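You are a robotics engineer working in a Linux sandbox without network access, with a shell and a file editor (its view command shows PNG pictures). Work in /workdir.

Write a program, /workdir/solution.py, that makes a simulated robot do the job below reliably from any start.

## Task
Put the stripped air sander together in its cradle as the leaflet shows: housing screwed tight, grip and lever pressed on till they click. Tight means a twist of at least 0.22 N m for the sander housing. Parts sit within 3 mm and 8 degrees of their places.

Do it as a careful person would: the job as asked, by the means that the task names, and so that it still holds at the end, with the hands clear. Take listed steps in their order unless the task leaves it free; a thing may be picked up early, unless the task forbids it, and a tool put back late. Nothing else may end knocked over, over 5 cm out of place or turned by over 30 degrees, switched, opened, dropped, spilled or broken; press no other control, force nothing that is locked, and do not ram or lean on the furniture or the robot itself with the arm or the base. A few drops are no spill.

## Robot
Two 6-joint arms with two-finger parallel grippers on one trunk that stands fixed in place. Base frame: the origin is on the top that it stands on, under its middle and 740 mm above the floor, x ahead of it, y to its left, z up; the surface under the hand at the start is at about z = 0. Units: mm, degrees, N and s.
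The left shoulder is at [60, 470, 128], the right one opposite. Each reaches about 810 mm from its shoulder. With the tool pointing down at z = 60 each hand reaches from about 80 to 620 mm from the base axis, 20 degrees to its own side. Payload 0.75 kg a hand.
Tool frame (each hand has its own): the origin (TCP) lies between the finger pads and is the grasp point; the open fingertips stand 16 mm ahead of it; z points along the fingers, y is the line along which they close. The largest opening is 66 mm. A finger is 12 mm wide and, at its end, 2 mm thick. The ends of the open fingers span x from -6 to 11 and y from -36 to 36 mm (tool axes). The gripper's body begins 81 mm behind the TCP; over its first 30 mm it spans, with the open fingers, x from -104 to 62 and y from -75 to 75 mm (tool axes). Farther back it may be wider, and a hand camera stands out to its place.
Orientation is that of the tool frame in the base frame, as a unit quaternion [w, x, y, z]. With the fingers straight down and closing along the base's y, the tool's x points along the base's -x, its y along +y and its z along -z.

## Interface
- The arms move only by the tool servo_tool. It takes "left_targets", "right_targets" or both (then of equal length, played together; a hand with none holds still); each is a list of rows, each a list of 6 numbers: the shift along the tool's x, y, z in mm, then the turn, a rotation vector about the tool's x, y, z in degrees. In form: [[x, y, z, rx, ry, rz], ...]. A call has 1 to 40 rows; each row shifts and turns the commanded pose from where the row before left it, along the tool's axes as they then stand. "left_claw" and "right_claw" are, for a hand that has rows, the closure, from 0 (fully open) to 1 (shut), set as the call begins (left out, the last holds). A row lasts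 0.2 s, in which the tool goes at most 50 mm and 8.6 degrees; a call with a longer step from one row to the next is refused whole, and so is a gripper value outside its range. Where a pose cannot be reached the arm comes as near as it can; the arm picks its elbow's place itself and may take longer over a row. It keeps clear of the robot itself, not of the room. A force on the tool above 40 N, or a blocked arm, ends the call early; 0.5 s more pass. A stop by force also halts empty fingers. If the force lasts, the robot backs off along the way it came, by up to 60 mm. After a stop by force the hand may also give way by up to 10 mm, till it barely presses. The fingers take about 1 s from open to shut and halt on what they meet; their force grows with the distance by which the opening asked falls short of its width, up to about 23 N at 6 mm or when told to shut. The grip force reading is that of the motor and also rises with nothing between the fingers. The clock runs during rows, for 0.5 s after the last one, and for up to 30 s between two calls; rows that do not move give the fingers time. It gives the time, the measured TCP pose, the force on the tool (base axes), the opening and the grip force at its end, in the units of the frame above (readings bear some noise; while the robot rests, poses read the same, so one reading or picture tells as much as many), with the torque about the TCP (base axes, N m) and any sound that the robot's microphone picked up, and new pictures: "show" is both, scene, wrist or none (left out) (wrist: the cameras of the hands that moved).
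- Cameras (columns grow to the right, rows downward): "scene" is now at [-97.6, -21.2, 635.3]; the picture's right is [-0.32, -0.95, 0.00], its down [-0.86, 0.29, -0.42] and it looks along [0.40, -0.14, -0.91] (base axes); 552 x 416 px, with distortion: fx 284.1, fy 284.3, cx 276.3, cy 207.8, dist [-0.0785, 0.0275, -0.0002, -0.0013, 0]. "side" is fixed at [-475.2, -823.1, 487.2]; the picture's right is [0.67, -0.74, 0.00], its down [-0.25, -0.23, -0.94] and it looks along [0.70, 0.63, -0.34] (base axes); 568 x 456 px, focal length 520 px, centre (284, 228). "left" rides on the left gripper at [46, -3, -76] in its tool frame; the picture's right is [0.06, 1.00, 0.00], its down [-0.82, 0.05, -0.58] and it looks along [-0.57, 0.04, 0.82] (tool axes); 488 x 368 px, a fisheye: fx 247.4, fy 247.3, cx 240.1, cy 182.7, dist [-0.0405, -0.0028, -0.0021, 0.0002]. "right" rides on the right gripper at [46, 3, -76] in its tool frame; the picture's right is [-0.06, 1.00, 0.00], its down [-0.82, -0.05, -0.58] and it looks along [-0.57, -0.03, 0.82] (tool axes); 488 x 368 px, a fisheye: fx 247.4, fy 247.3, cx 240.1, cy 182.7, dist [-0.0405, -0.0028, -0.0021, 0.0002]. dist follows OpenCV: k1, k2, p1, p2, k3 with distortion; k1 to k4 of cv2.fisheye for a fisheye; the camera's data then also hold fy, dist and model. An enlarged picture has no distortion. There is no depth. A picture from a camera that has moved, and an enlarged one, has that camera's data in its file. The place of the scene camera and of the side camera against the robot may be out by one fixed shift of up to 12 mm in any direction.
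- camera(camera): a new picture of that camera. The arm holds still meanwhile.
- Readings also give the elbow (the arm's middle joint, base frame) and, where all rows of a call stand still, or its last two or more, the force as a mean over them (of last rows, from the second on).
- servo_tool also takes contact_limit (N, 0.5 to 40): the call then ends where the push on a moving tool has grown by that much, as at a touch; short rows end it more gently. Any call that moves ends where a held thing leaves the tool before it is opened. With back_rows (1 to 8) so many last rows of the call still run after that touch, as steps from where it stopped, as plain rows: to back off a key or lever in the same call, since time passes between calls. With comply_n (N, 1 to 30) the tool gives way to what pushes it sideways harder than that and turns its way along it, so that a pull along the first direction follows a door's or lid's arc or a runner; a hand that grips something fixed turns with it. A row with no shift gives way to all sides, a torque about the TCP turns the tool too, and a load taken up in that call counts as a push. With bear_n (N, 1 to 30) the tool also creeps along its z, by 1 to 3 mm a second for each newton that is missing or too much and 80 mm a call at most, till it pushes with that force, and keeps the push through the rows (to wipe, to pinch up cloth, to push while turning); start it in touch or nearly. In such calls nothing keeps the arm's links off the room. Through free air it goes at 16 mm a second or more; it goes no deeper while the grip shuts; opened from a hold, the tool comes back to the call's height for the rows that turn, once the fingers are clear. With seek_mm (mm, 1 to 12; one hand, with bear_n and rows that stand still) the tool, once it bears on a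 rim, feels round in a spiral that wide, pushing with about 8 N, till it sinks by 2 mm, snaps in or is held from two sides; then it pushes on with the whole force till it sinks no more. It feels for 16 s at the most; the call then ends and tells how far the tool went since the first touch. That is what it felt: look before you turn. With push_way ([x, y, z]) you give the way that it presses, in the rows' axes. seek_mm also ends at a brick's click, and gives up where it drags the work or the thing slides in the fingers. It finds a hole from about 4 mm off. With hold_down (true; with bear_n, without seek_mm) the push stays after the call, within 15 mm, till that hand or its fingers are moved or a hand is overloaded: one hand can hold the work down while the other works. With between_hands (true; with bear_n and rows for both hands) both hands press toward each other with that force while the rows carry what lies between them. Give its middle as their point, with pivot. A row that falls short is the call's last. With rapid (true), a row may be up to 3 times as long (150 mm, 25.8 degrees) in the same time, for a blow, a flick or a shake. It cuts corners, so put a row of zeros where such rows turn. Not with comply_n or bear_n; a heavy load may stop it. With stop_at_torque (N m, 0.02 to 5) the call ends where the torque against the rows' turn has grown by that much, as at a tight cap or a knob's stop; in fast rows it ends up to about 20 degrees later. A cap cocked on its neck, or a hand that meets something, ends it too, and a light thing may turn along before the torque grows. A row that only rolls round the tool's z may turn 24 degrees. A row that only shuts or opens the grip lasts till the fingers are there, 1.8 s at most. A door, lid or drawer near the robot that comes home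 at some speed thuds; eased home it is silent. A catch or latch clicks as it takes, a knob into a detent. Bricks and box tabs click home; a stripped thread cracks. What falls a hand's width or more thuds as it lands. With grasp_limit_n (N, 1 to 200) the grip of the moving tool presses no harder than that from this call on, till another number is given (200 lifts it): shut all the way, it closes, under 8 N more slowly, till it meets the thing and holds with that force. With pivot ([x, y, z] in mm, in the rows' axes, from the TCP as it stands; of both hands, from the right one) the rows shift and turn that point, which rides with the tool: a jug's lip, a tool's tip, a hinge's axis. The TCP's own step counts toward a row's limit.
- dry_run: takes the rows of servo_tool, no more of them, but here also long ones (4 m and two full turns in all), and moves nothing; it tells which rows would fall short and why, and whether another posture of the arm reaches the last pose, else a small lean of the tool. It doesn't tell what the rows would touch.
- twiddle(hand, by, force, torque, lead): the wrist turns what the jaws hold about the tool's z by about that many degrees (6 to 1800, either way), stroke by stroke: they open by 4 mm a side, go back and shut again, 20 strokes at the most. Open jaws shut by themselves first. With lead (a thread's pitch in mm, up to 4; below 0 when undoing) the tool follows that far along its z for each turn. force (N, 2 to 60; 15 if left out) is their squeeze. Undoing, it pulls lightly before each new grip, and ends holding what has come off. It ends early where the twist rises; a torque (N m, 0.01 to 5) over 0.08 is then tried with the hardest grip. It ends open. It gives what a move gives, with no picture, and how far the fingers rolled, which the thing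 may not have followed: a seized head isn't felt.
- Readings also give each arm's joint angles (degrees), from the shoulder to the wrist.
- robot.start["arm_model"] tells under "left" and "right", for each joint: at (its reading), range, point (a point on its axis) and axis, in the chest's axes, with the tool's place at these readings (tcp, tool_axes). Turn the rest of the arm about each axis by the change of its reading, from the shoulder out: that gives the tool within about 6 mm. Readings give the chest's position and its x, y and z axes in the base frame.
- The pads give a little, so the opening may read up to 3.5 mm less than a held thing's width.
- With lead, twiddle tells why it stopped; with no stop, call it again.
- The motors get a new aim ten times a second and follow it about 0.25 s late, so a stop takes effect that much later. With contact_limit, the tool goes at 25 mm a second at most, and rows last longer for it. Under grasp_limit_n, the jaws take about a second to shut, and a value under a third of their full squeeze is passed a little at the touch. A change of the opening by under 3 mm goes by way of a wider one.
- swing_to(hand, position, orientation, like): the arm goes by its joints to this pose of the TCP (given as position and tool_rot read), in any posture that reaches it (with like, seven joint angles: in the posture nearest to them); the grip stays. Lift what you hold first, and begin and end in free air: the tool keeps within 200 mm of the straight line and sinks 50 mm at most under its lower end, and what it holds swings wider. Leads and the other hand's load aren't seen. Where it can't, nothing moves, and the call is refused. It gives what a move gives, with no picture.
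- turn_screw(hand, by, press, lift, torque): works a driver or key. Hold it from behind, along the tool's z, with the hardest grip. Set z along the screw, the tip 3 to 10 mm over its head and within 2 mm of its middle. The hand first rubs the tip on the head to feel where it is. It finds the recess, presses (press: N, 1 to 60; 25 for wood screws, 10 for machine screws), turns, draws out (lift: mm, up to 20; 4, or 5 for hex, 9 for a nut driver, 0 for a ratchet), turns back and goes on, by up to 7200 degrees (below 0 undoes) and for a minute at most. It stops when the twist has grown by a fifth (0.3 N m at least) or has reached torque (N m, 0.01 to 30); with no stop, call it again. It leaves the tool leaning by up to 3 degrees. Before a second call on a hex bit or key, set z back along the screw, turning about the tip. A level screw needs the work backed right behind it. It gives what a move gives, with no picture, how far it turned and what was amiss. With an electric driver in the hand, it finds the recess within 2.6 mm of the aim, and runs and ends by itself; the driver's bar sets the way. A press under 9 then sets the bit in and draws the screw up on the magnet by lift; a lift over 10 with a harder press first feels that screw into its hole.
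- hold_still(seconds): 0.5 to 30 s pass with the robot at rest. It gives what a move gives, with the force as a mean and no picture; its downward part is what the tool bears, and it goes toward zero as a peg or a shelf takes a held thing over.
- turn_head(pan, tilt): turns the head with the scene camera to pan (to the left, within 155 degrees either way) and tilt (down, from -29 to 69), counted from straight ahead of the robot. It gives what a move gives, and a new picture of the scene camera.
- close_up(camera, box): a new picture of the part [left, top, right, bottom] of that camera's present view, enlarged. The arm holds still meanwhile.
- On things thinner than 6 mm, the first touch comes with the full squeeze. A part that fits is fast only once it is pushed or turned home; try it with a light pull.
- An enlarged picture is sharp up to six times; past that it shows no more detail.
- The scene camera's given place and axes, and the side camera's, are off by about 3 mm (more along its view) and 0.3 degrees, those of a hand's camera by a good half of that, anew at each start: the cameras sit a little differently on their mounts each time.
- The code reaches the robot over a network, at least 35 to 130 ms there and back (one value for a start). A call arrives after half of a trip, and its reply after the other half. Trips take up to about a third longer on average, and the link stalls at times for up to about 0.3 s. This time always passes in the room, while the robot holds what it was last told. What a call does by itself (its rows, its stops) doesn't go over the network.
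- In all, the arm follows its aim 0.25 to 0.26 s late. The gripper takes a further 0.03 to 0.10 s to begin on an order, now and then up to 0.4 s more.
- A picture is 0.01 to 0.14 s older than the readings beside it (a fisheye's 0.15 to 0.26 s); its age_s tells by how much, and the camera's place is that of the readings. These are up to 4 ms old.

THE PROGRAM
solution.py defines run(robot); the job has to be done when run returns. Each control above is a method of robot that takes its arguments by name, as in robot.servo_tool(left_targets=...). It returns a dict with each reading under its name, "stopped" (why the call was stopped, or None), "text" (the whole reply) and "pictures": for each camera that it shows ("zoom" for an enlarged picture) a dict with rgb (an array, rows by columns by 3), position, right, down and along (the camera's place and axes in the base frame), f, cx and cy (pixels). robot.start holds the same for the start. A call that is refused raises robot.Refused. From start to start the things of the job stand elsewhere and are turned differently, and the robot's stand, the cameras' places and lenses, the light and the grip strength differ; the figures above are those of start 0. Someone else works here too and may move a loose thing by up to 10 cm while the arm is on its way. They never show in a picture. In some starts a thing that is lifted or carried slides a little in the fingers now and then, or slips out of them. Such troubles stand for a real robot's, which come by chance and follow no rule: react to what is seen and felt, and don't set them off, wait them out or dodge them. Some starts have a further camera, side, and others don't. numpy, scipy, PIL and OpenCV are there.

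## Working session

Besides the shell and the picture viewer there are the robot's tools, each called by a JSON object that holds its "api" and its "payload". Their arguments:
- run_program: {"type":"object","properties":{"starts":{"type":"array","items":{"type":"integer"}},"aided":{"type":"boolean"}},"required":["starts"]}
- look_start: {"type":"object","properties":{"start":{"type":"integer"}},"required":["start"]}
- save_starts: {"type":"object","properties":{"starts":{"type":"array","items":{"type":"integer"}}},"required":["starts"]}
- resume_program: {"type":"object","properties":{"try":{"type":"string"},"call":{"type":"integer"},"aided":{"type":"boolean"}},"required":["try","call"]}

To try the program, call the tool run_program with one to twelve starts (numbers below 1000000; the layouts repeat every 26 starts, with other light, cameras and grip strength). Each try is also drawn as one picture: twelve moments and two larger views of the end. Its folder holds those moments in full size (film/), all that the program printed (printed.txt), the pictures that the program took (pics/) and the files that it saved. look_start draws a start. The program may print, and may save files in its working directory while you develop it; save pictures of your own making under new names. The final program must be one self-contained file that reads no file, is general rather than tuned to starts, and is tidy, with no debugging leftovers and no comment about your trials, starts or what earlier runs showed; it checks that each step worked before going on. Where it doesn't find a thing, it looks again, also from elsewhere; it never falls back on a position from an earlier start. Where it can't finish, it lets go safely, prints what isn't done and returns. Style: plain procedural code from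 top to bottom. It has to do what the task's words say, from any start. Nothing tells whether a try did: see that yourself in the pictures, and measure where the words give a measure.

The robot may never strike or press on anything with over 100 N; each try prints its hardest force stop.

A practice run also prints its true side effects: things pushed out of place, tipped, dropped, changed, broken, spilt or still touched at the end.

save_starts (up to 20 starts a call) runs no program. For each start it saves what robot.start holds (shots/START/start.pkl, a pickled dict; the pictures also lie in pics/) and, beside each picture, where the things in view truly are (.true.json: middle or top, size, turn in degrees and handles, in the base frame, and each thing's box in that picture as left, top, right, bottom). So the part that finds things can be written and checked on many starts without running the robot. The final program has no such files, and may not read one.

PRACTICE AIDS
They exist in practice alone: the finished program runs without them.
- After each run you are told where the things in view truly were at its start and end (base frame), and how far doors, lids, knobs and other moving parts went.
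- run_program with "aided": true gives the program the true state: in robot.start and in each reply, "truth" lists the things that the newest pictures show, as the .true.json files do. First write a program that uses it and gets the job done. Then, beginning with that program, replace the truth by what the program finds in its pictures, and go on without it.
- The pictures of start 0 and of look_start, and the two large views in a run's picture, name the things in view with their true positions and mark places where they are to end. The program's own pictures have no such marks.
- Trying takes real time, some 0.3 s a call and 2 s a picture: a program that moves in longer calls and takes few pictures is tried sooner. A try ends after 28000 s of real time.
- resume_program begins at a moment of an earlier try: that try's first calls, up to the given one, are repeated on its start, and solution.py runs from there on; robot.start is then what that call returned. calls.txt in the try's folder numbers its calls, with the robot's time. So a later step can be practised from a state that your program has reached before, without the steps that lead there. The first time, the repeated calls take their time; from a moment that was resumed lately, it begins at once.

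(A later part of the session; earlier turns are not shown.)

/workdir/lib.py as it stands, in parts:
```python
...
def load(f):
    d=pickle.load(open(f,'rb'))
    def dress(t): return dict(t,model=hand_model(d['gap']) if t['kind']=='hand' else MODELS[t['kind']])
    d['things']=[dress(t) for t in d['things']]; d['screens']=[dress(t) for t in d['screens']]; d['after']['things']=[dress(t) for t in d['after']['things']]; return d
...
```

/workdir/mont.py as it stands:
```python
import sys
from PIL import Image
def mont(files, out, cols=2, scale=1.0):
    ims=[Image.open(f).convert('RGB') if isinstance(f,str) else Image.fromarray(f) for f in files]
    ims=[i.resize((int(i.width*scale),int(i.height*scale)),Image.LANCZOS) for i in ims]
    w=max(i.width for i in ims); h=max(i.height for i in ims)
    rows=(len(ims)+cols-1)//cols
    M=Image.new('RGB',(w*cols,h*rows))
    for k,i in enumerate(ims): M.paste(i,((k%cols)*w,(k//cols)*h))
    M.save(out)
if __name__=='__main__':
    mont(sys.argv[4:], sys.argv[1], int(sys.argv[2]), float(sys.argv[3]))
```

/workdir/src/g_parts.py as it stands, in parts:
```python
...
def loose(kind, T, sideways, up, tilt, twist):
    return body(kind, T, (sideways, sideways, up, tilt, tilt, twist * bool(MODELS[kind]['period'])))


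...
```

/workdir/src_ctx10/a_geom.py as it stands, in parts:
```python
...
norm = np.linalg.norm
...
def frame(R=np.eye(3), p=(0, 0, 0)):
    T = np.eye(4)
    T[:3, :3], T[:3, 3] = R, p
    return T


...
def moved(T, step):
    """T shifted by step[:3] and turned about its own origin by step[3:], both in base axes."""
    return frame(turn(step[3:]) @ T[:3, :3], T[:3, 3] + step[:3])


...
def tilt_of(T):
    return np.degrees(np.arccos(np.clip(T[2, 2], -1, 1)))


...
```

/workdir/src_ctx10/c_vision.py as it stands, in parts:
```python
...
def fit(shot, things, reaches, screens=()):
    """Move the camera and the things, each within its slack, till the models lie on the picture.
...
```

```bash
cd /workdir && cat src/a_geom.py src/d_arm.py src/f_survey.py; cat sh.py lib.py tmp/l1.py
```

```text
"""Assemble the air sander.

Every thing has a small model of its edges.  The head camera finds the things roughly; the hand
cameras measure them, and the part in the fingers, right before each grasp and each insertion.
Lengths are in mm, angles in degrees, poses are 4 x 4 matrices in the base frame.
"""
import contextlib
import itertools

import cv2
import numpy as np
from scipy.optimize import least_squares
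from scipy.spatial import ConvexHull
from scipy.spatial.transform import Rotation


# ---------------------------------------------------------------- poses and arm geometry

SIDE = {'left': -1, 'right': 1}
UP = np.array([0.0, 0.0, 1.0])
TIP = np.array([3.7, 0.0, 15.2])        # middle between the fingertips' ends, in the tool frame
inv = np.linalg.inv
norm = np.linalg.norm


def turn(vector):
    return cv2.Rodrigues(np.radians(np.asarray(vector, float)))[0]


def turn_vector(R):
    return Rotation.from_matrix(R[:3, :3]).as_rotvec(degrees=True)


def ry(angle):
    return turn([0, angle, 0])


def rz(angle):
    return turn([0, 0, angle])


def frame(R=np.eye(3), p=(0, 0, 0)):
    T = np.eye(4)
    T[:3, :3], T[:3, 3] = R, p
    return T


def flat(x=0.0, y=0.0, z=0.0, yaw=0.0):
    return frame(rz(yaw), (x, y, z))


def apply(T, points):
    return np.asarray(points, float) @ T[:3, :3].T + T[:3, 3]


def moved(T, step):
    """T shifted by step[:3] and turned about its own origin by step[3:], both in base axes."""
    return frame(turn(step[3:]) @ T[:3, :3], T[:3, 3] + step[:3])


def raised(T, dz):
    return frame(T[:3, :3], T[:3, 3] + dz * UP)


def between(A, B):
    """The step that takes pose A to pose B."""
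    return np.r_[B[:3, 3] - A[:3, 3], turn_vector(B[:3, :3] @ A[:3, :3].T)]


def wrap(angle, period=360.0):
    return (angle + period / 2) % period - period / 2


def yaw_of(T):
    return np.degrees(np.arctan2(T[1, 0], T[0, 0]))


def tilt_of(T):
    return np.degrees(np.arccos(np.clip(T[2, 2], -1, 1)))


def tool_at(tip, yaw, lean=0.0):
    """Tool pose with the fingertips at tip, facing yaw, the fingers leaning forward from straight down."""
    R = rz(yaw) @ ry(180 - lean)
    return frame(R, np.asarray(tip, float) - R @ TIP)


def shoulder(hand):
    return np.array([60.0, -470.0 * SIDE[hand], 128.0])


def bearing_from(hand, point):
    d = np.asarray(point)[:2] - shoulder(hand)[:2]
    return np.degrees(np.arctan2(d[1], d[0]))


def forward(hand, q):
    s = SIDE[hand]
    R = rz(s * q[0]) @ ry(q[1])
    p = shoulder(hand) + R @ [60, 0, 300]
    R = R @ ry(q[2])
    p = p + R @ [0, 0, 300]
    R = R @ rz(s * q[3]) @ ry(q[4]) @ rz(s * q[5])
    return frame(R, p + R @ [0, 0, 199.8])


def inverse(hand, T):
    """Joint angles for a tool pose, with the elbow up; beyond reach, those of the stretched arm."""
    s, upper = SIDE[hand], np.hypot(60, 300)
    wrist = T[:3, 3] - 199.8 * T[:3, 2] - shoulder(hand)
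    bend = np.arccos(np.clip((wrist @ wrist - upper ** 2 - 300 ** 2) / (600 * upper), -1, 1))
    rise = np.arctan2(norm(wrist[:2]), wrist[2]) - np.arctan2(300 * np.sin(bend), upper + 300 * np.cos(bend))
    base, lift, elbow = np.degrees([np.arctan2(wrist[1], wrist[0]), rise - np.arctan2(60, 300),
                                    bend + np.arctan2(60, 300)])
    a, b, c = Rotation.from_matrix((rz(base) @ ry(lift + elbow)).T @ T[:3, :3]).as_euler('ZYZ', degrees=True)
    return np.array([s * base, lift, elbow, s * a, b, s * c])


def jacobian(pose_of, q):
    T = pose_of(q)
    return np.stack([between(T, pose_of(q + 0.01 * d)) / 0.01 for d in np.eye(6)], 1)


# ---------------------------------------------------------------- moving an arm
# An arm is a dict: 'q' are its joint readings, 'told' is the pose it was last told to hold.  Its
# joints sag and stick, so the two differ by an amount that depends on the way the arm came.
# After a call that was cut short it is 'adrift': what it was told is then known only roughly.

FINGERTIPS = frame(p=TIP)
APPROACH = np.array([[-7, 10, 24], [-7, 10, 24], [-3, 4, 21], [0, 0, 18], [0, 0, 12], [0, 0, 6], [0, 0, 2], [0, 0, 0]])


class Mishap(Exception):
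    """A try at a step has gone wrong."""


class Blocked(Mishap):
    """Something is in the fingers' way."""


def new_arm(robot, hand):
    arm = {'robot': robot, 'hand': hand, 'errors': np.zeros(14), 'fix': np.zeros(6), 'lag': 0.0,
           'load': None, 'home': None, 'brought': None, 'snapped': False, 'trouble spots': [], 'laid': {},
           'lens': robot.start['pictures'][hand]}
    note(arm, robot.start)
    arm['told'], arm['adrift'] = command_for(arm, arm['q']), True
    arm['mount'] = inv(forward(hand, arm['q'])) @ camera_pose(arm['lens'])
    return arm


def note(arm, reply):
    """Take over the readings of a reply; the tool's position refines the coarser joint angles."""
    hand = arm['hand']
    q = np.delete(np.array(reply[hand + '_joint angles'], float), 2)
    J = jacobian(lambda a: forward(hand, a), q)[:3]
    miss = reply[hand + '_position'] - forward(hand, q)[:3, 3]
    arm['q'] = q + J.T @ np.linalg.solve(J @ J.T + 9 * np.eye(3), miss)
    arm['gap'] = reply[hand + '_finger_gap']
    arm['snapped'] |= 'snap' in reply['text'] or 'click' in reply['text']
    if 'left the tool' in reply['text']:
        arm['load'] = None
    return reply


def levers(q):
    """How far the wrist is out from the shoulder and from the elbow, level."""
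    fore = 300 * np.sin(np.radians(q[1] + q[2]))
    return (ry(q[1]) @ [60, 0, 300])[0] + fore, fore


def joint_errors(errors, q):
    return errors[:6] + np.r_[0, errors[6:8] * np.array(levers(q)) / 400, 0, 0, 0]


def model_pose(hand, errors, q):
    return forward(hand, q + joint_errors(errors, q)) @ frame(turn(errors[11:14]), errors[8:11])


def tool_pose(arm, q=None):
    """Where the tool truly is: the calibrated model with the correction from the last look."""
    return moved(model_pose(arm['hand'], arm['errors'], arm['q'] if q is None else q), arm['fix'])


def joints_for(arm, T):
    errors = arm['errors']
    q = inverse(arm['hand'], moved(T, -arm['fix']) @ inv(frame(turn(errors[11:14]), errors[8:11])))
    return q - joint_errors(errors, q - errors[:6])


def command_for(arm, q, way=0):
    """The pose to command for joints that are to move up (1) or down (-1) to q, or to rest there (0)."""
    out, fore = levers(q)
    sag = np.array([0, 0.0026 * out, 0.0016 * fore, 0, 0.1, 0])
    stick = np.array([0.3, 0.1 + 0.0013 * out, 0.42, 0.2, 0.15, 0.4])
    return forward(arm['hand'], q - sag + way * stick)


def as_read(arm, step, point=FINGERTIPS):
    """A true step of a point of the tool, as a step of the tool in the arm's own reckoning."""
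    goal = moved(tool_pose(arm) @ point, np.asarray(step, float)) @ inv(point)
    return between(*(forward(arm['hand'], joints_for(arm, T)) for T in (tool_pose(arm), goal)))


def cut_short(reply):
    return bool(reply['stopped']) or 'out of reach' in reply['text']


def send(arm, commands, opening=None, **options):
    """Play commanded poses, one a row where they are close enough; the fingers go to the opening meanwhile."""
    hand, rows = arm['hand'], []
    if opening is not None:
        options[hand + '_claw'] = float(np.clip(1 - opening / 66.4, 0, 1))
    for command in commands:
        start, whole = arm['told'], between(arm['told'], command)
        parts = int(max(norm(whole[:3]) / 48, norm(whole[3:]) / 8.4)) + 1
        for k in range(1, parts + 1):
            step = inv(arm['told']) @ moved(start, whole * k / parts)
            row = np.r_[step[:3, 3].round(1), turn_vector(step).round(2)]
            arm['told'] = arm['told'] @ frame(turn(row[3:]), row[:3])
            rows.append(row.tolist())
    for first in range(0, len(rows), 40):
        reply = note(arm, arm['robot'].servo_tool(**{hand + '_targets': rows[first:first + 40]}, **options))
        if cut_short(reply):
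            arm['told'], arm['adrift'] = command_for(arm, arm['q']), True
            break
    return reply


def swing(arm, T):
    """Go to a pose through free air; this also makes the arm's command known exactly."""
    q = joints_for(arm, T)
    told = command_for(arm, q)
    x, y, z, w = Rotation.from_matrix(told[:3, :3]).as_quat()
    note(arm, arm['robot'].swing_to(hand=arm['hand'], position=told[:3, 3].tolist(), orientation=[w, x, y, z],
                                    like=np.insert(q, 2, 0).tolist()))
    arm['told'], arm['adrift'] = told, False


def move(arm, *poses, pace=30, **options):
    """Take the fingertips along straight lines, at most about pace mm a row, easing in and out."""
    stops = [tool_pose(arm), *poses]
    angles = [arm['q']] + [joints_for(arm, T) for T in poses]
    tips = np.array([apply(T, TIP) for T in stops])
    lengths = np.maximum(norm(np.diff(tips, axis=0), axis=1), 4.5 * abs(np.diff(angles, axis=0)).max(1))
    ends = np.r_[0, np.cumsum(lengths + 1e-6)]
    count = int(1.3 * ends[-1] / pace) + 2
    t = np.arange(1, count + 1) / count
    commands, last = [], arm['q']
    for at in ends[-1] * (0.4 * t + 0.6 * t * t * (3 - 2 * t)):
        k = min(np.searchsorted(ends, at), len(poses))
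        share = (at - ends[k - 1]) / (ends[k] - ends[k - 1])
        R = tool_pose(arm, angles[k - 1] + share * (angles[k] - angles[k - 1]))[:3, :3]
        q = joints_for(arm, frame(R, tips[k - 1] + share * (tips[k] - tips[k - 1]) - R @ TIP))
        commands.append(command_for(arm, q, np.clip((q - last) / 0.05, -1, 1)))
        last = q
    return send(arm, commands + commands[-1:], **options)


def shift(arm, offsets, **options):
    """Play shifts from the present command, one a row, without any turn."""
    axes = np.array([as_read(arm, 10 * d)[:3] / 10 for d in np.eye(6)[:3]])
    return send(arm, [moved(arm['told'], np.r_[offset @ axes, 0, 0, 0]) for offset in np.array(offsets, float)], **options)


def slide(arm, step, pace=5.0, **options):
    count = int(norm(step) / pace) + 1
    return shift(arm, np.outer(np.r_[1:count + 1, count] / count, step), **options)


def settle(arm, goal, point=FINGERTIPS, within=0.7, within_degrees=1.0, tries=7):
    """Bring a point of the tool to hover at goal.

    Each try comes in from the same side and from above, so the joints stick alike each time, and
    a descent from there runs straight.  The tool is turned no more than it has to be.
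    """
    approach = APPROACH @ rz(bearing_from(arm['hand'], goal[:3, 3])).T
    q = joints_for(arm, raised(goal, 3) @ inv(point))
    aim = command_for(arm, q, np.sign(q - joints_for(arm, moved(goal, np.r_[approach[2], 0, 0, 0]) @ inv(point))))
    for k in range(tries):
        if send(arm, [moved(aim, np.r_[offset, 0, 0, 0]) for offset in approach])['stopped']:
            return False
        arm['lag'] += strain(arm)
        miss = between(tool_pose(arm) @ point, goal)
        level = norm(miss[3:]) < within_degrees * (1 + 0.25 * k)
        if level and norm(miss[:2]) < within * (1 + 0.1 * k) and -4 < miss[2] < 1.5:
            return True
        step = as_read(arm, np.r_[miss[:3] + UP, miss[3:] * (not level)], point) * (1 if k < 2 else 0.7)
        aim = moved(aim, np.r_[step[:3], step[3:] * (not level)])
    return norm(miss[:2]) < 3 * within and abs(miss[2]) < 5 and norm(miss[3:]) < 4


def height(arm, point=FINGERTIPS):
    return (tool_pose(arm) @ point)[2, 3]


def strain(arm):
    """How much farther the command lies below the tool than in a free descent; 10 mm press with 3 N."""
    return forward(arm['hand'], arm['q'])[2, 3] - arm['told'][2, 3] - arm['lag']


def lower(arm, z, point=FINGERTIPS, push=5.0, stride=8.0, axis=UP):
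    """Descend straight till a point of the tool is at height z; False if it is held up on the way."""
    while (left := height(arm, point) - z) > 0.5:
        if strain(arm) > push:
            return False
        step = min(max(left - 1.5, min(left, 1.5), 1.0), stride)
        if cut_short(slide(arm, -step * axis, pace=0.8 + step / 3)):
            return False
    return True


def ease(arm):
    """Take the push off, without lifting."""
    slide(arm, (max(strain(arm), 0) + 2) * UP)


def wiggle(arm, radius):
    angles = np.radians(np.arange(1, 16) * 60)
    size = radius * np.minimum(1, np.minimum(np.arange(1, 16) / 3, np.arange(14, -1, -1) / 6))
    shift(arm, np.c_[size * np.cos(angles), size * np.sin(angles), 0 * size])


def roll(arm, angle, pace, **options):
    """Turn the tool about its own axis, sinking as the housing's thread does."""
    count = int(angle / pace) + 1
    turns = np.r_[1:count + 1, count] * angle / count
    return send(arm, [arm['told'] @ flat(z=1.5 * a / 360, yaw=a) for a in turns], **options)


def set_fingers(arm, opening):
    return send(arm, [arm['told']] * int(3 + abs(opening - arm['gap']) / 16), opening)


# ---------------------------------------------------------------- finding the way about

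PARKED = {'left': tool_at([300, 440, 260], -8), 'right': tool_at([300, -470, 290], 0)}
BOARDS = {'cradle': (['cradle', 'foot'], 360), 'tray': (['tray'], 180), 'holder': (['holder'], 180), 'rest': (['rest'], 180)}


def find_boards(robot):
    """The boards' places from the head camera, which turns to look again for any that it misses."""
    boards = {}
    for pan, tilt in ((-10, 62), (-35, 60), (25, 60)):
        view = robot.turn_head(pan=pan, tilt=tilt)['pictures']['scene']
        eye = camera_pose(view)
        for name, (kinds, period) in BOARDS.items():
            for _, rough in [] if name in boards else scan(view, eye, kinds, (250, -80), 480, 4, np.arange(0, period, 4))[:2]:
                zoom = enlarge(robot, 'scene', view, eye, rough[:3, 3], 150)
                board = body(name, scan(zoom, eye, kinds, rough[:2, 3], 12, 3, np.arange(0, period, 2))[0][1], (8, 8, 0, 0, 0, 3))
                fit({'views': [view], 'T': eye, 'slack': np.zeros(6)}, [board], (6, 4, 4))
                if board['match'] > 0.55:
                    boards[name] = board['T']
                    break
        if len(boards) == len(BOARDS):
            return boards
    raise Mishap('cannot see the ' + ', '.join(name for name in BOARDS if name not in boards))


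def lean_to_reach(hand, point):
    """How far the fingers must lean forward for the arm to work at a point, neither stretched nor cramped."""
    return float(np.interp(norm(point[:2] - shoulder(hand)[:2]), [115, 200, 525, 640], [-30, 0, 0, 30]))


def survey(arm, boards, views):
    """Calibrate an arm on views (board, turn, distance) of the boards; gives their places as this arm has them."""
    hand, sightings, places = arm['hand'], [], dict(boards)
    have_fingertips = False
    for name, roll, distance in views:
        middle = places[name][:3, 3]
        lean = lean_to_reach(hand, middle) * 1.2
        move(arm, viewpoint(middle, bearing_from(hand, middle) + roll, lean, distance), pace=36)
        have_fingertips = have_fingertips or find_fingertips(arm)
        seen = sight_board(arm, BOARDS[name][0], places[name], 60)
        if seen is not None:
            sightings.append((name, arm['q'], seen))
            places.update(calibrate(arm, boards, sightings))
    if len(sightings) < 3 or not have_fingertips:
        raise Mishap(f'the {hand} hand camera cannot make out the boards')
    return places


"""python3 sh.py cols scale which files... -> tmp/a.png"""
from lib import *
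a=sys.argv[1:]; refit='refit' in a; mont([shown(f,int(a[2]),refit) for f in a[3:] if f!='refit'],'tmp/a.png',int(a[0]),float(a[1]))
"""dev: load the sources (without the job) for offline tests"""
import glob,pickle,json,time,sys
from PIL import Image
from mont import mont
for f in sorted(glob.glob("/workdir/src/[a-h]_*.py")): exec(compile(open(f).read(),f,'exec'))
exec(open('/workdir/src/x_draw.py').read())
np.set_printoptions(precision=2,suppress=True,linewidth=200)
def load(f):
    d=pickle.load(open(f,'rb'))
    def dress(t): return dict(t,model=hand_model(d['gap']) if t['kind']=='hand' else MODELS[t['kind']])
    d['things']=[dress(t) for t in d['things']]; d['screens']=[dress(t) for t in d['screens']]; d['after']['things']=[dress(t) for t in d['after']['things']]; return d
def shown(f,which=-1,refit=False,scale=1):
    d=load(f)
    if refit: fit(d['shot'],d['things'],d['reaches'],d['screens']); sh,th=d['shot'],d['things']
    else: sh,th=dict(d['shot'],T=d['after']['T']),d['after']['things']
    im=overlay(sh,th,d['screens'],which if which<len(sh['views']) else -1,scale,d['reaches'][-1]); cv2.putText(im,f[5:-4].replace('_start','/')+f" {th[-1]['match']:.2f}",(3,14),0,.5,(255,255,255),1,cv2.LINE_AA); return im
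from lib import *
def pic(f):
    d=json.load(open(f+'.json')); d={k:(np.array(v) if isinstance(v,list) else v) for k,v in d.items()}; d['rgb']=np.array(Image.open(f+'.png').convert('RGB')); return d
if __name__=='__main__':
    v=pic('runs/046_start19/pics/013_zoom'); print({k:x for k,x in v.items() if k!='rgb'})
    shot={'views':[v],'T':camera_pose(v),'slack':np.array([15,15,10,3,3,3.])}
    rest=body('rest',flat(224,-502,0,-78)); fit(shot,[rest],(15,10,8,6,4,2,1,1)); print(rest['match']); shot['slack']=np.zeros(6)
    t0=time.time(); res=[]
    for tilt in (25,40):
      for spin in range(0,360,45):
        for z in (-5,10):
          for s,g in scan(v,shot['T'],['lever'],(200,-500),40,2.5,np.arange(0,360,10),z,ry(tilt)@rz(spin))[:1]:
            p=loose('lever',g,5,8,8,20); fit(shot,[p],(4,3,2,2,1.5,1,.7)); res.append((p['match'],s,tilt,spin,z,p))
    res.sort(key=lambda r:-r[0]); print(time.time()-t0)
    for r in res[:6]: print(np.round(r[:5],2),r[5]['T'][:3,3],r[5]['T'][:3,0],r[5]['T'][:3,1],r[5]['T'][:3,2],tilt_of(r[5]['T']))
    Image.fromarray(overlay(shot,[res[0][5],rest],[],-1,2,.7)).save('tmp/a.png')
```

```bash
cd /workdir && grep "^   \[f" runs/048_start45/printed.txt | awk '{print $2}' | sort | uniq -c | sort -k2.2n | tr '\n' ' ' | cut -c1-2500; echo; grep -E "lever m0\.(8[3-9]|9)" runs/048_start45/printed.txt | cut -c1-150 | head -70; ls runs/048_start45 | grep -v "^f[0-9]"; ls runs/048_start45/pics | wc -l
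```

```text
      1 c10]       1 c12]       1 c15]       1 c18]       1 c21]       1 c24]       1 c29]       1 c300]       1 c303]       1 c31]       1 c34]       1 c368]       1 c371]       1 c37]       1 c40]       1 c4]       1 c55]       1 c58]       1 c5]       1 c6]       1 c7]       2 c315]       2 c444]       2 c97]       3 c100]       3 c114]       3 c117]       3 c120]       3 c123]       3 c143]       3 c157]       3 c160]       3 c163]       3 c166]       3 c195]       3 c209]       3 c212]       3 c215]       3 c218]       3 c247]       3 c261]       3 c264]       3 c267]       3 c270]       3 c327]       3 c341]       3 c344]       3 c347]       3 c350]       3 c385]       3 c388]       3 c402]       3 c405]       3 c408]       3 c411]       9 c71]      11 c135]      11 c187]      11 c239]      11 c426]      16 c126]      16 c169]      16 c172]      16 c178]      16 c221]      16 c230]      16 c233]      16 c282]      16 c285]      16 c291]      16 c294]      17 c129]      17 c224]      17 c359]      18 c181]      18 c273]      19 c132]      19 c227]      19 c276]      19 c297]      19 c356]      20 c175]      20 c236]      20 c279]      20 c288]      20 c365]      20 c417]      21 c184]      21 c353]      23 c362]      24 c420]      30 c423]      38 c414] 

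   [f2896_lever c365]  lever m0.91/197 [-4.46  0.27 -1.94  0.74  5.88 -1.33]
   [f3265_lever c423]  lever m0.90/197 [ 2.89 -0.92 -8.73 -0.43 -1.82 -5.09]
   [f3266_lever c423]  lever m0.86/197 [ 1.32 -0.4  -0.49 -0.63 -1.87 -0.07]
calls.txt
film
film.png
pics
printed.txt
solution.py
state_0.pkl
state_1.pkl
state_2.pkl
state_3.pkl
state_4.pkl
state_5.pkl
state_6.pkl
state_7.pkl
510
```

```bash
cd /workdir && ls runs/048_start45/film; ls runs/048_start45/*.png; nproc; cat src/x_draw.py
```

```text
00_0s.png
01_32s.png
02_65s.png
03_105s.png
04_145s.png
05_275s.png
06_461s.png
07_699s.png
08_1000s.png
09_1167s.png
10_1332s.png
11_1538s.png
runs/048_start45/film.png
2
def overlay(shot, things, screens=(), which=-1, scale=1, reach=.7):
    view=shot['views'][which]; im=cv2.resize(view['rgb'],None,fx=scale,fy=scale,interpolation=cv2.INTER_CUBIC)
    for t in things:
        P,Tn,col,_=visible_edges(t,shot['T'][:3,3],[*things,*screens])
        if len(P)<3: continue
        miss,rate,sc,inside,good=find_edges(view,shot['T'],P,Tn,col,reach); ok=good&(abs(miss)<2.2*(.06+.35/sc))
        for u,i,o in zip(project(view,shot['T'],P),inside,ok):
            if i: cv2.circle(im,tuple(int(x) for x in ((u+.5)*scale-.5)*16),14,(0,255,0) if o else (255,0,255),-1,cv2.LINE_AA,4)
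    return im
```

```bash
cd /workdir && cat > tmp/l2.py <<'E'
from lib import *
import re
best={}
for f in sorted(glob.glob('runs/048_start45/f*_lever.pkl')):
    d=pickle.load(open(f,'rb')); t=d['after']['things'][0]
    if len(d['reaches'])==5 and d['reaches'][0]==3 and d['reaches'][-1]==1: continue
    if t['match']>best.get(d['call'],(0,))[0]: best[d['call']]=(t['match'],f,t['T'])
for c in sorted(best):
    m,f,T=best[c]
    if m>.5: print(c,round(m,2),f[16:],T[:3,3],round(tilt_of(T)),T[:3,0],T[:3,2])
E
PYTHONPATH=$PYTHONPATH:. python3 tmp/l2.py
```

```text
126 0.62 /f045_lever.pkl [ 238.73 -476.69   -1.4 ] 9 [-0.21  0.97  0.15] [ 0.05 -0.14  0.99]
129 0.71 /f211_lever.pkl [ 210.51 -523.38   18.08] 35 [ 0.2  -0.93  0.31] [-0.55  0.16  0.82]
132 0.74 /f277_lever.pkl [ 184.76 -494.05   21.88] 17 [-0.21  0.94  0.28] [ 0.01 -0.29  0.96]
135 0.59 /f336_lever.pkl [ 182.64 -490.35   29.08] 5 [-0.22  0.97  0.08] [ 0.03 -0.08  1.  ]
172 0.59 /f459_lever.pkl [ 199.78 -497.4     6.76] 2 [ 0.11  0.99 -0.04] [-0.    0.04  1.  ]
175 0.72 /f593_lever.pkl [ 217.45 -551.03   23.61] 11 [-0.95 -0.24  0.19] [0.19 0.01 0.98]
178 0.68 /f659_lever.pkl [ 216.38 -547.29   38.03] 15 [-0.97 -0.22  0.11] [0.05 0.25 0.97]
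181 0.71 /f823_lever.pkl [ 220.42 -525.97   51.14] 19 [-0.95 -0.22  0.23] [ 0.27 -0.18  0.95]
184 0.74 /f879_lever.pkl [ 183.39 -494.45   21.46] 17 [-0.21  0.94  0.28] [ 0.04 -0.28  0.96]
187 0.59 /f943_lever.pkl [ 183.72 -489.77   28.49] 5 [-0.22  0.97  0.08] [ 0.03 -0.08  1.  ]
195 0.52 /f947_lever.pkl [ 202.21 -505.27   13.  ] 0 [-0.09 -1.    0.  ] [0. 0. 1.]
209 0.6 /f948_lever.pkl [  75.95 -244.24   12.98] 0 [ 0.01 -1.    0.  ] [0. 0. 1.]
224 0.7 /f1131_lever.pkl [ 212.02 -483.5    33.49] 33 [-0.22  0.98  0.03] [-0.52 -0.14  0.84]
227 0.72 /f1195_lever.pkl [ 216.06 -544.6    24.21] 14 [-0.96 -0.21  0.19] [ 0.22 -0.11  0.97]
230 0.62 /f1261_lever.pkl [ 215.81 -546.15   37.42] 13 [-0.97 -0.22  0.11] [0.06 0.22 0.97]
233 0.51 /f1345_lever.pkl [ 244.65 -476.05    0.53] 5 [-0.22  0.97  0.09] [-0.   -0.09  1.  ]
236 0.72 /f1489_lever.pkl [ 217.23 -542.71   50.24] 8 [-0.97 -0.22  0.13] [ 0.14 -0.03  0.99]
239 0.56 /f1546_lever.pkl [ 208.86 -542.68   59.2 ] 3 [-0.97 -0.22 -0.06] [-0.05 -0.02  1.  ]
273 0.71 /f1609_lever.pkl [ 177.77 -500.73   40.69] 15 [-0.21  0.94  0.26] [ 0.12 -0.24  0.96]
276 0.71 /f1707_lever.pkl [ 220.6  -544.99   49.9 ] 11 [-0.96 -0.21  0.18] [ 0.19 -0.03  0.98]
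279 0.72 /f1755_lever.pkl [ 182.46 -533.27    7.11] 2 [ 0.21 -0.98  0.03] [0.02 0.03 1.  ]
282 0.63 /f1851_lever.pkl [ 242.36 -475.91   -1.24] 9 [-0.2   0.97  0.15] [ 0.05 -0.14  0.99]
285 0.61 /f1955_lever.pkl [ 195.37 -487.41   27.05] 3 [-0.21  0.98  0.03] [-0.04 -0.04  1.  ]
288 0.72 /f2111_lever.pkl [ 175.05 -495.48   16.49] 23 [-0.2   0.92  0.34] [ 0.28 -0.28  0.92]
291 0.61 /f2139_lever.pkl [ 239.51 -476.7    -1.68] 8 [-0.21  0.97  0.14] [ 0.04 -0.14  0.99]
294 0.62 /f2247_lever.pkl [ 200.43 -489.61   40.  ] 11 [-0.21  0.97  0.11] [-0.14 -0.14  0.98]
297 0.71 /f2371_lever.pkl [ 182.38 -495.13   21.52] 16 [-0.21  0.94  0.28] [ 0.06 -0.27  0.96]
327 0.67 /f2430_lever.pkl [ 203.42 -501.     12.96] 0 [-0.33 -0.95  0.  ] [0. 0. 1.]
350 0.69 /f2442_lever.pkl [ 207.2  -494.14   12.96] 0 [-0.35 -0.94  0.  ] [0. 0. 1.]
353 0.76 /f2480_lever.pkl [ 195.94 -502.43   -3.75] 8 [-0.25 -0.97  0.08] [0.13 0.05 0.99]
356 0.73 /f2624_lever.pkl [ 242.04 -493.3    67.32] 21 [-0.25  0.91  0.33] [-0.05 -0.35  0.94]
359 0.71 /f2684_lever.pkl [ 213.33 -551.94   45.4 ] 0 [-0.96 -0.29  0.  ] [ 0. -0.  1.]
362 0.78 /f2768_lever.pkl [ 199.52 -498.93   -7.39] 7 [-0.29 -0.95  0.09] [0.1  0.06 0.99]
365 0.91 /f2896_lever.pkl [ 200.6  -510.79    1.84] 32 [-0.26 -0.81  0.52] [0.14 0.51 0.85]
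385 0.6 /f2927_lever.pkl [ 232.65 -515.95   13.04] 0 [-0.25 -0.97  0.  ] [0. 0. 1.]
402 0.52 /f2933_lever.pkl [  77.67 -243.81   13.02] 0 [-0.03 -1.    0.  ] [0. 0. 1.]
414 0.74 /f3004_lever.pkl [ 256.98 -505.11   76.92] 21 [-0.24  0.95  0.19] [-0.25 -0.25  0.94]
417 0.82 /f3046_lever.pkl [ 232.52 -518.47    9.84] 5 [-0.27 -0.96  0.07] [-0.01  0.08  1.  ]
420 0.76 /f3178_lever.pkl [ 207.19 -522.31   18.07] 8 [ 0.23 -0.97  0.01] [-0.14 -0.02  0.99]
423 0.86 /f3266_lever.pkl [ 235.74 -520.61   -9.22] 14 [-0.27 -0.94  0.23] [-0.    0.24  0.97]
426 0.81 /f3338_lever.pkl [ 229.27 -528.47    4.18] 35 [-0.23 -0.78  0.58] [0.17 0.56 0.81]
444 0.75 /f3341_lever.pkl [ 271.61 -120.29  104.08] 2 [-0.03 -1.   -0.01] [-0.03 -0.01  1.  ]
```

View /workdir/runs/048_start45/film.png

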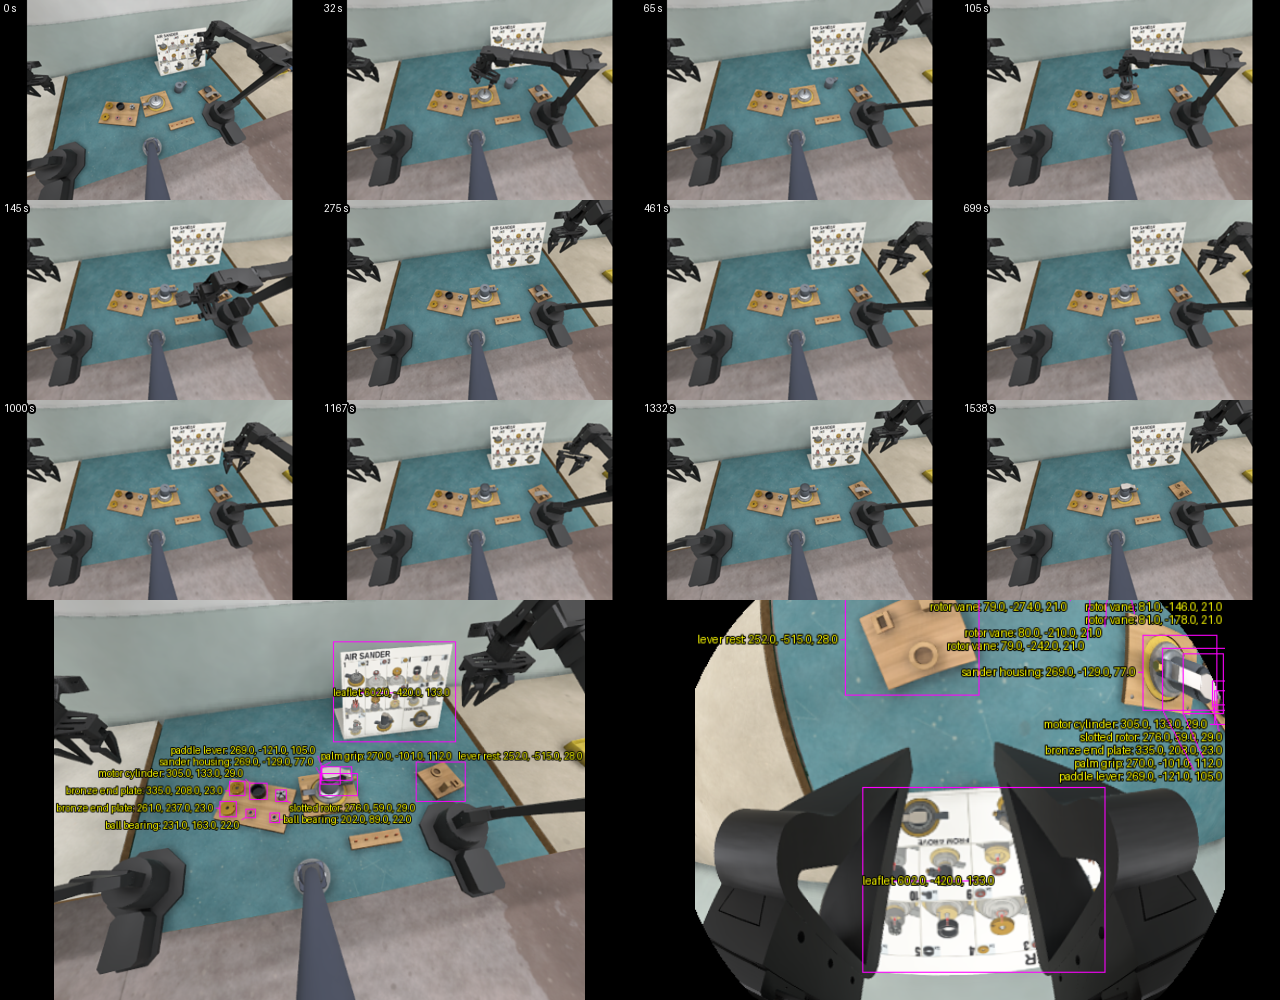

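```bash
cd /workdir && python3 sh.py 3 1.0 -1 runs/048_start45/f{045,211,277,593,2896,3338}_lever.pkl
```

```text
(no output)
```

View /workdir/tmp/a.png

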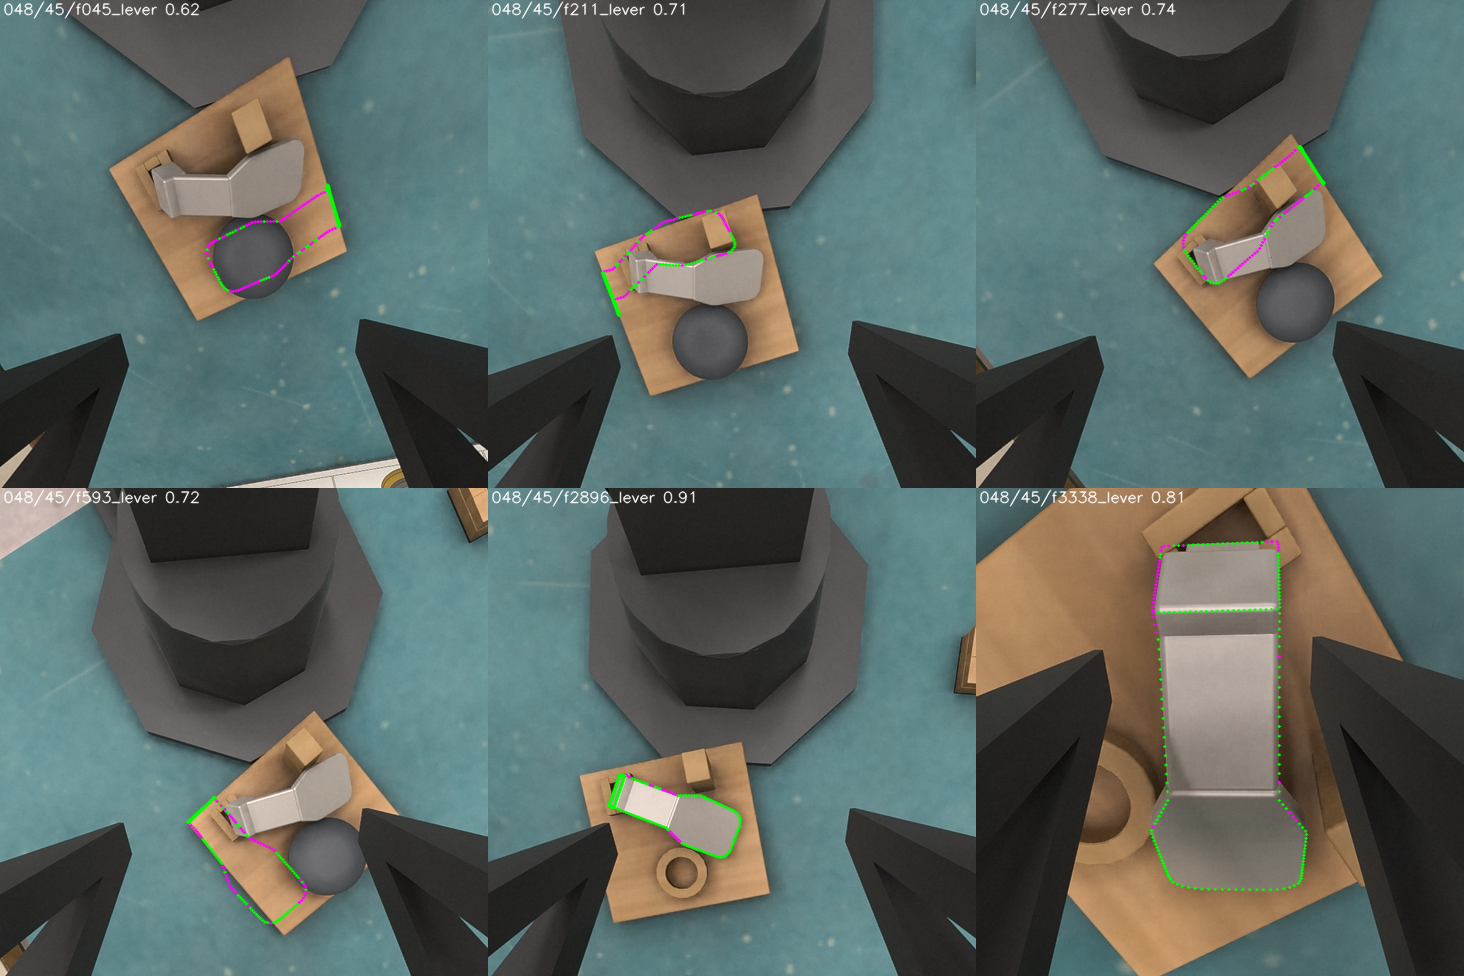

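```bash
cd /workdir && cat > tmp/l3.py <<'E'
from lib import *
S={}
for f in sorted(glob.glob('runs/048_start45/f*_lever.pkl')):
    d=pickle.load(open(f,'rb'))
    if d['call'] not in S and len(d['reaches'])==5 and d['reaches'][-1]==1: S[d['call']]=f
print(S.keys()); pickle.dump(S,open('tmp/l3.pkl','wb'))
x=np.array([.05,-.89,.44]); z=np.array([.42,.42,.8]); z/=norm(z); x-=z*(x@z); x/=norm(x)
T0=frame(np.c_[x,np.cross(z,x),z],(191,-511,5.6))
for c,f in S.items():
    d=load(f); best=None
    for dx in ([0,0,0],[4,0,0],[-4,0,0],[0,4,0],[0,-4,0]):
        p=loose('lever',moved(T0,np.r_[dx,0,0,0]),5,8,8,20); fit(d['shot'],[p],(4,3,2,2,1.5,1,.7),d['screens'])
        if best is None or p['match']>best['match']: best=p
    T=best['T']; print(c,round(best['match'],2),T[:3,3],round(tilt_of(T)),T[:3,0],T[:3,2],'spin',round(np.degrees(np.arctan2(T[2,1],-T[2,0]))))
E
time PYTHONPATH=$PYTHONPATH:. python3 tmp/l3.py
```

```text
dict_keys([126, 224, 227, 230, 233, 129, 236, 273, 276, 279, 282, 285, 288, 291, 294, 297, 132, 353, 356, 359, 362, 365, 414, 417, 420, 423, 169, 172, 175, 178, 181, 184, 221])
126 0.95 [ 188.26 -514.51    6.16] 40 [ 0.07 -0.85  0.51] [0.42 0.49 0.76] spin -143
224 0.88 [ 189.12 -512.63    6.75] 37 [ 0.06 -0.88  0.46] [0.42 0.44 0.79] spin -140
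227 0.9 [ 188.12 -511.6     1.31] 35 [ 0.05 -0.9   0.43] [0.4  0.41 0.82] spin -138
230 0.94 [ 188.11 -514.69    6.09] 40 [ 0.07 -0.85  0.51] [0.42 0.49 0.76] spin -143
233 0.92 [ 188.87 -514.27    6.12] 40 [ 0.07 -0.85  0.52] [0.41 0.5  0.76] spin -144
129 0.92 [ 189.36 -514.25    6.01] 40 [ 0.07 -0.85  0.52] [0.41 0.5  0.76] spin -144
236 0.91 [ 187.8  -513.69    5.37] 39 [ 0.07 -0.86  0.5 ] [0.41 0.48 0.77] spin -142
273 0.94 [ 187.58 -512.89    2.52] 36 [ 0.07 -0.9   0.44] [0.41 0.43 0.81] spin -138
276 0.89 [ 187.92 -511.78    1.77] 36 [ 0.05 -0.9   0.44] [0.41 0.42 0.81] spin -138
279 0.93 [ 186.19 -513.13    6.07] 39 [ 0.06 -0.88  0.47] [0.43 0.45 0.78] spin -139
282 0.94 [ 188.54 -514.51    6.04] 40 [ 0.07 -0.85  0.52] [0.42 0.49 0.76] spin -143
285 0.93 [ 189.98 -514.41    5.73] 40 [ 0.07 -0.84  0.53] [0.4  0.51 0.76] spin -145
288 0.87 [ 187.88 -511.48    2.03] 36 [ 0.05 -0.9   0.44] [0.41 0.42 0.81] spin -138
291 0.95 [ 188.56 -514.73    6.3 ] 40 [ 0.07 -0.85  0.52] [0.41 0.49 0.77] spin -143
294 0.91 [ 189.3  -514.17    5.79] 40 [ 0.07 -0.85  0.52] [0.41 0.5  0.77] spin -144
297 0.92 [ 187.84 -513.95    5.52] 39 [ 0.07 -0.86  0.5 ] [0.41 0.48 0.77] spin -142
132 0.87 [ 187.81 -512.03    1.88] 36 [ 0.06 -0.9   0.44] [0.41 0.42 0.81] spin -138
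353 0.43 [ 189.23 -509.76    5.07] 35 [ 0.12 -0.96  0.26] [0.5  0.29 0.82] spin -117
356 0.46 [ 191.99 -509.16    0.4 ] 37 [ 0.03 -0.87  0.49] [0.37 0.47 0.8 ] spin -145
359 0.37 [ 188.45 -509.2     3.93] 38 [ 0.06 -0.87  0.49] [0.39 0.47 0.79] spin -143
362 0.4 [ 190.73 -509.87    4.19] 39 [ 0.02 -0.85  0.52] [0.4  0.48 0.78] spin -146
365 0.53 [ 193.   -507.23    9.37] 33 [ 0.03 -0.93  0.36] [0.43 0.33 0.84] spin -131
414 0.35 [ 195.33 -510.82   11.45] 31 [-0.04 -0.92  0.4 ] [0.36 0.36 0.86] spin -141
417 0.33 [ 187.69 -513.34    8.88] 36 [ 0.08 -0.9   0.44] [0.39 0.43 0.81] spin -139
420 0.29 [ 186.65 -510.84    5.32] 34 [ 0.05 -0.9   0.42] [0.39 0.41 0.83] spin -139
423 0.42 [ 190.04 -513.35    3.41] 40 [ 0.13 -0.9   0.42] [0.49 0.43 0.76] spin -130
169 0.93 [ 188.59 -514.38    6.34] 40 [ 0.07 -0.85  0.52] [0.42 0.5  0.76] spin -143
172 0.88 [ 189.22 -512.72    7.09] 38 [ 0.06 -0.88  0.47] [0.42 0.45 0.79] spin -140
175 0.85 [ 187.94 -511.48    1.78] 36 [ 0.05 -0.9   0.44] [0.41 0.42 0.81] spin -138
178 0.95 [ 188.47 -514.67    6.16] 40 [ 0.07 -0.85  0.51] [0.41 0.49 0.77] spin -143
181 0.91 [ 189.11 -514.34    6.26] 41 [ 0.07 -0.85  0.52] [0.42 0.5  0.76] spin -143
184 0.88 [ 187.77 -512.21    1.91] 36 [ 0.06 -0.9   0.44] [0.41 0.42 0.81] spin -138
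221 0.93 [ 188.62 -514.24    6.01] 40 [ 0.07 -0.85  0.52] [0.41 0.49 0.76] spin -143
real	0m5.904s
user	0m5.389s
sys	0m0.387s
```

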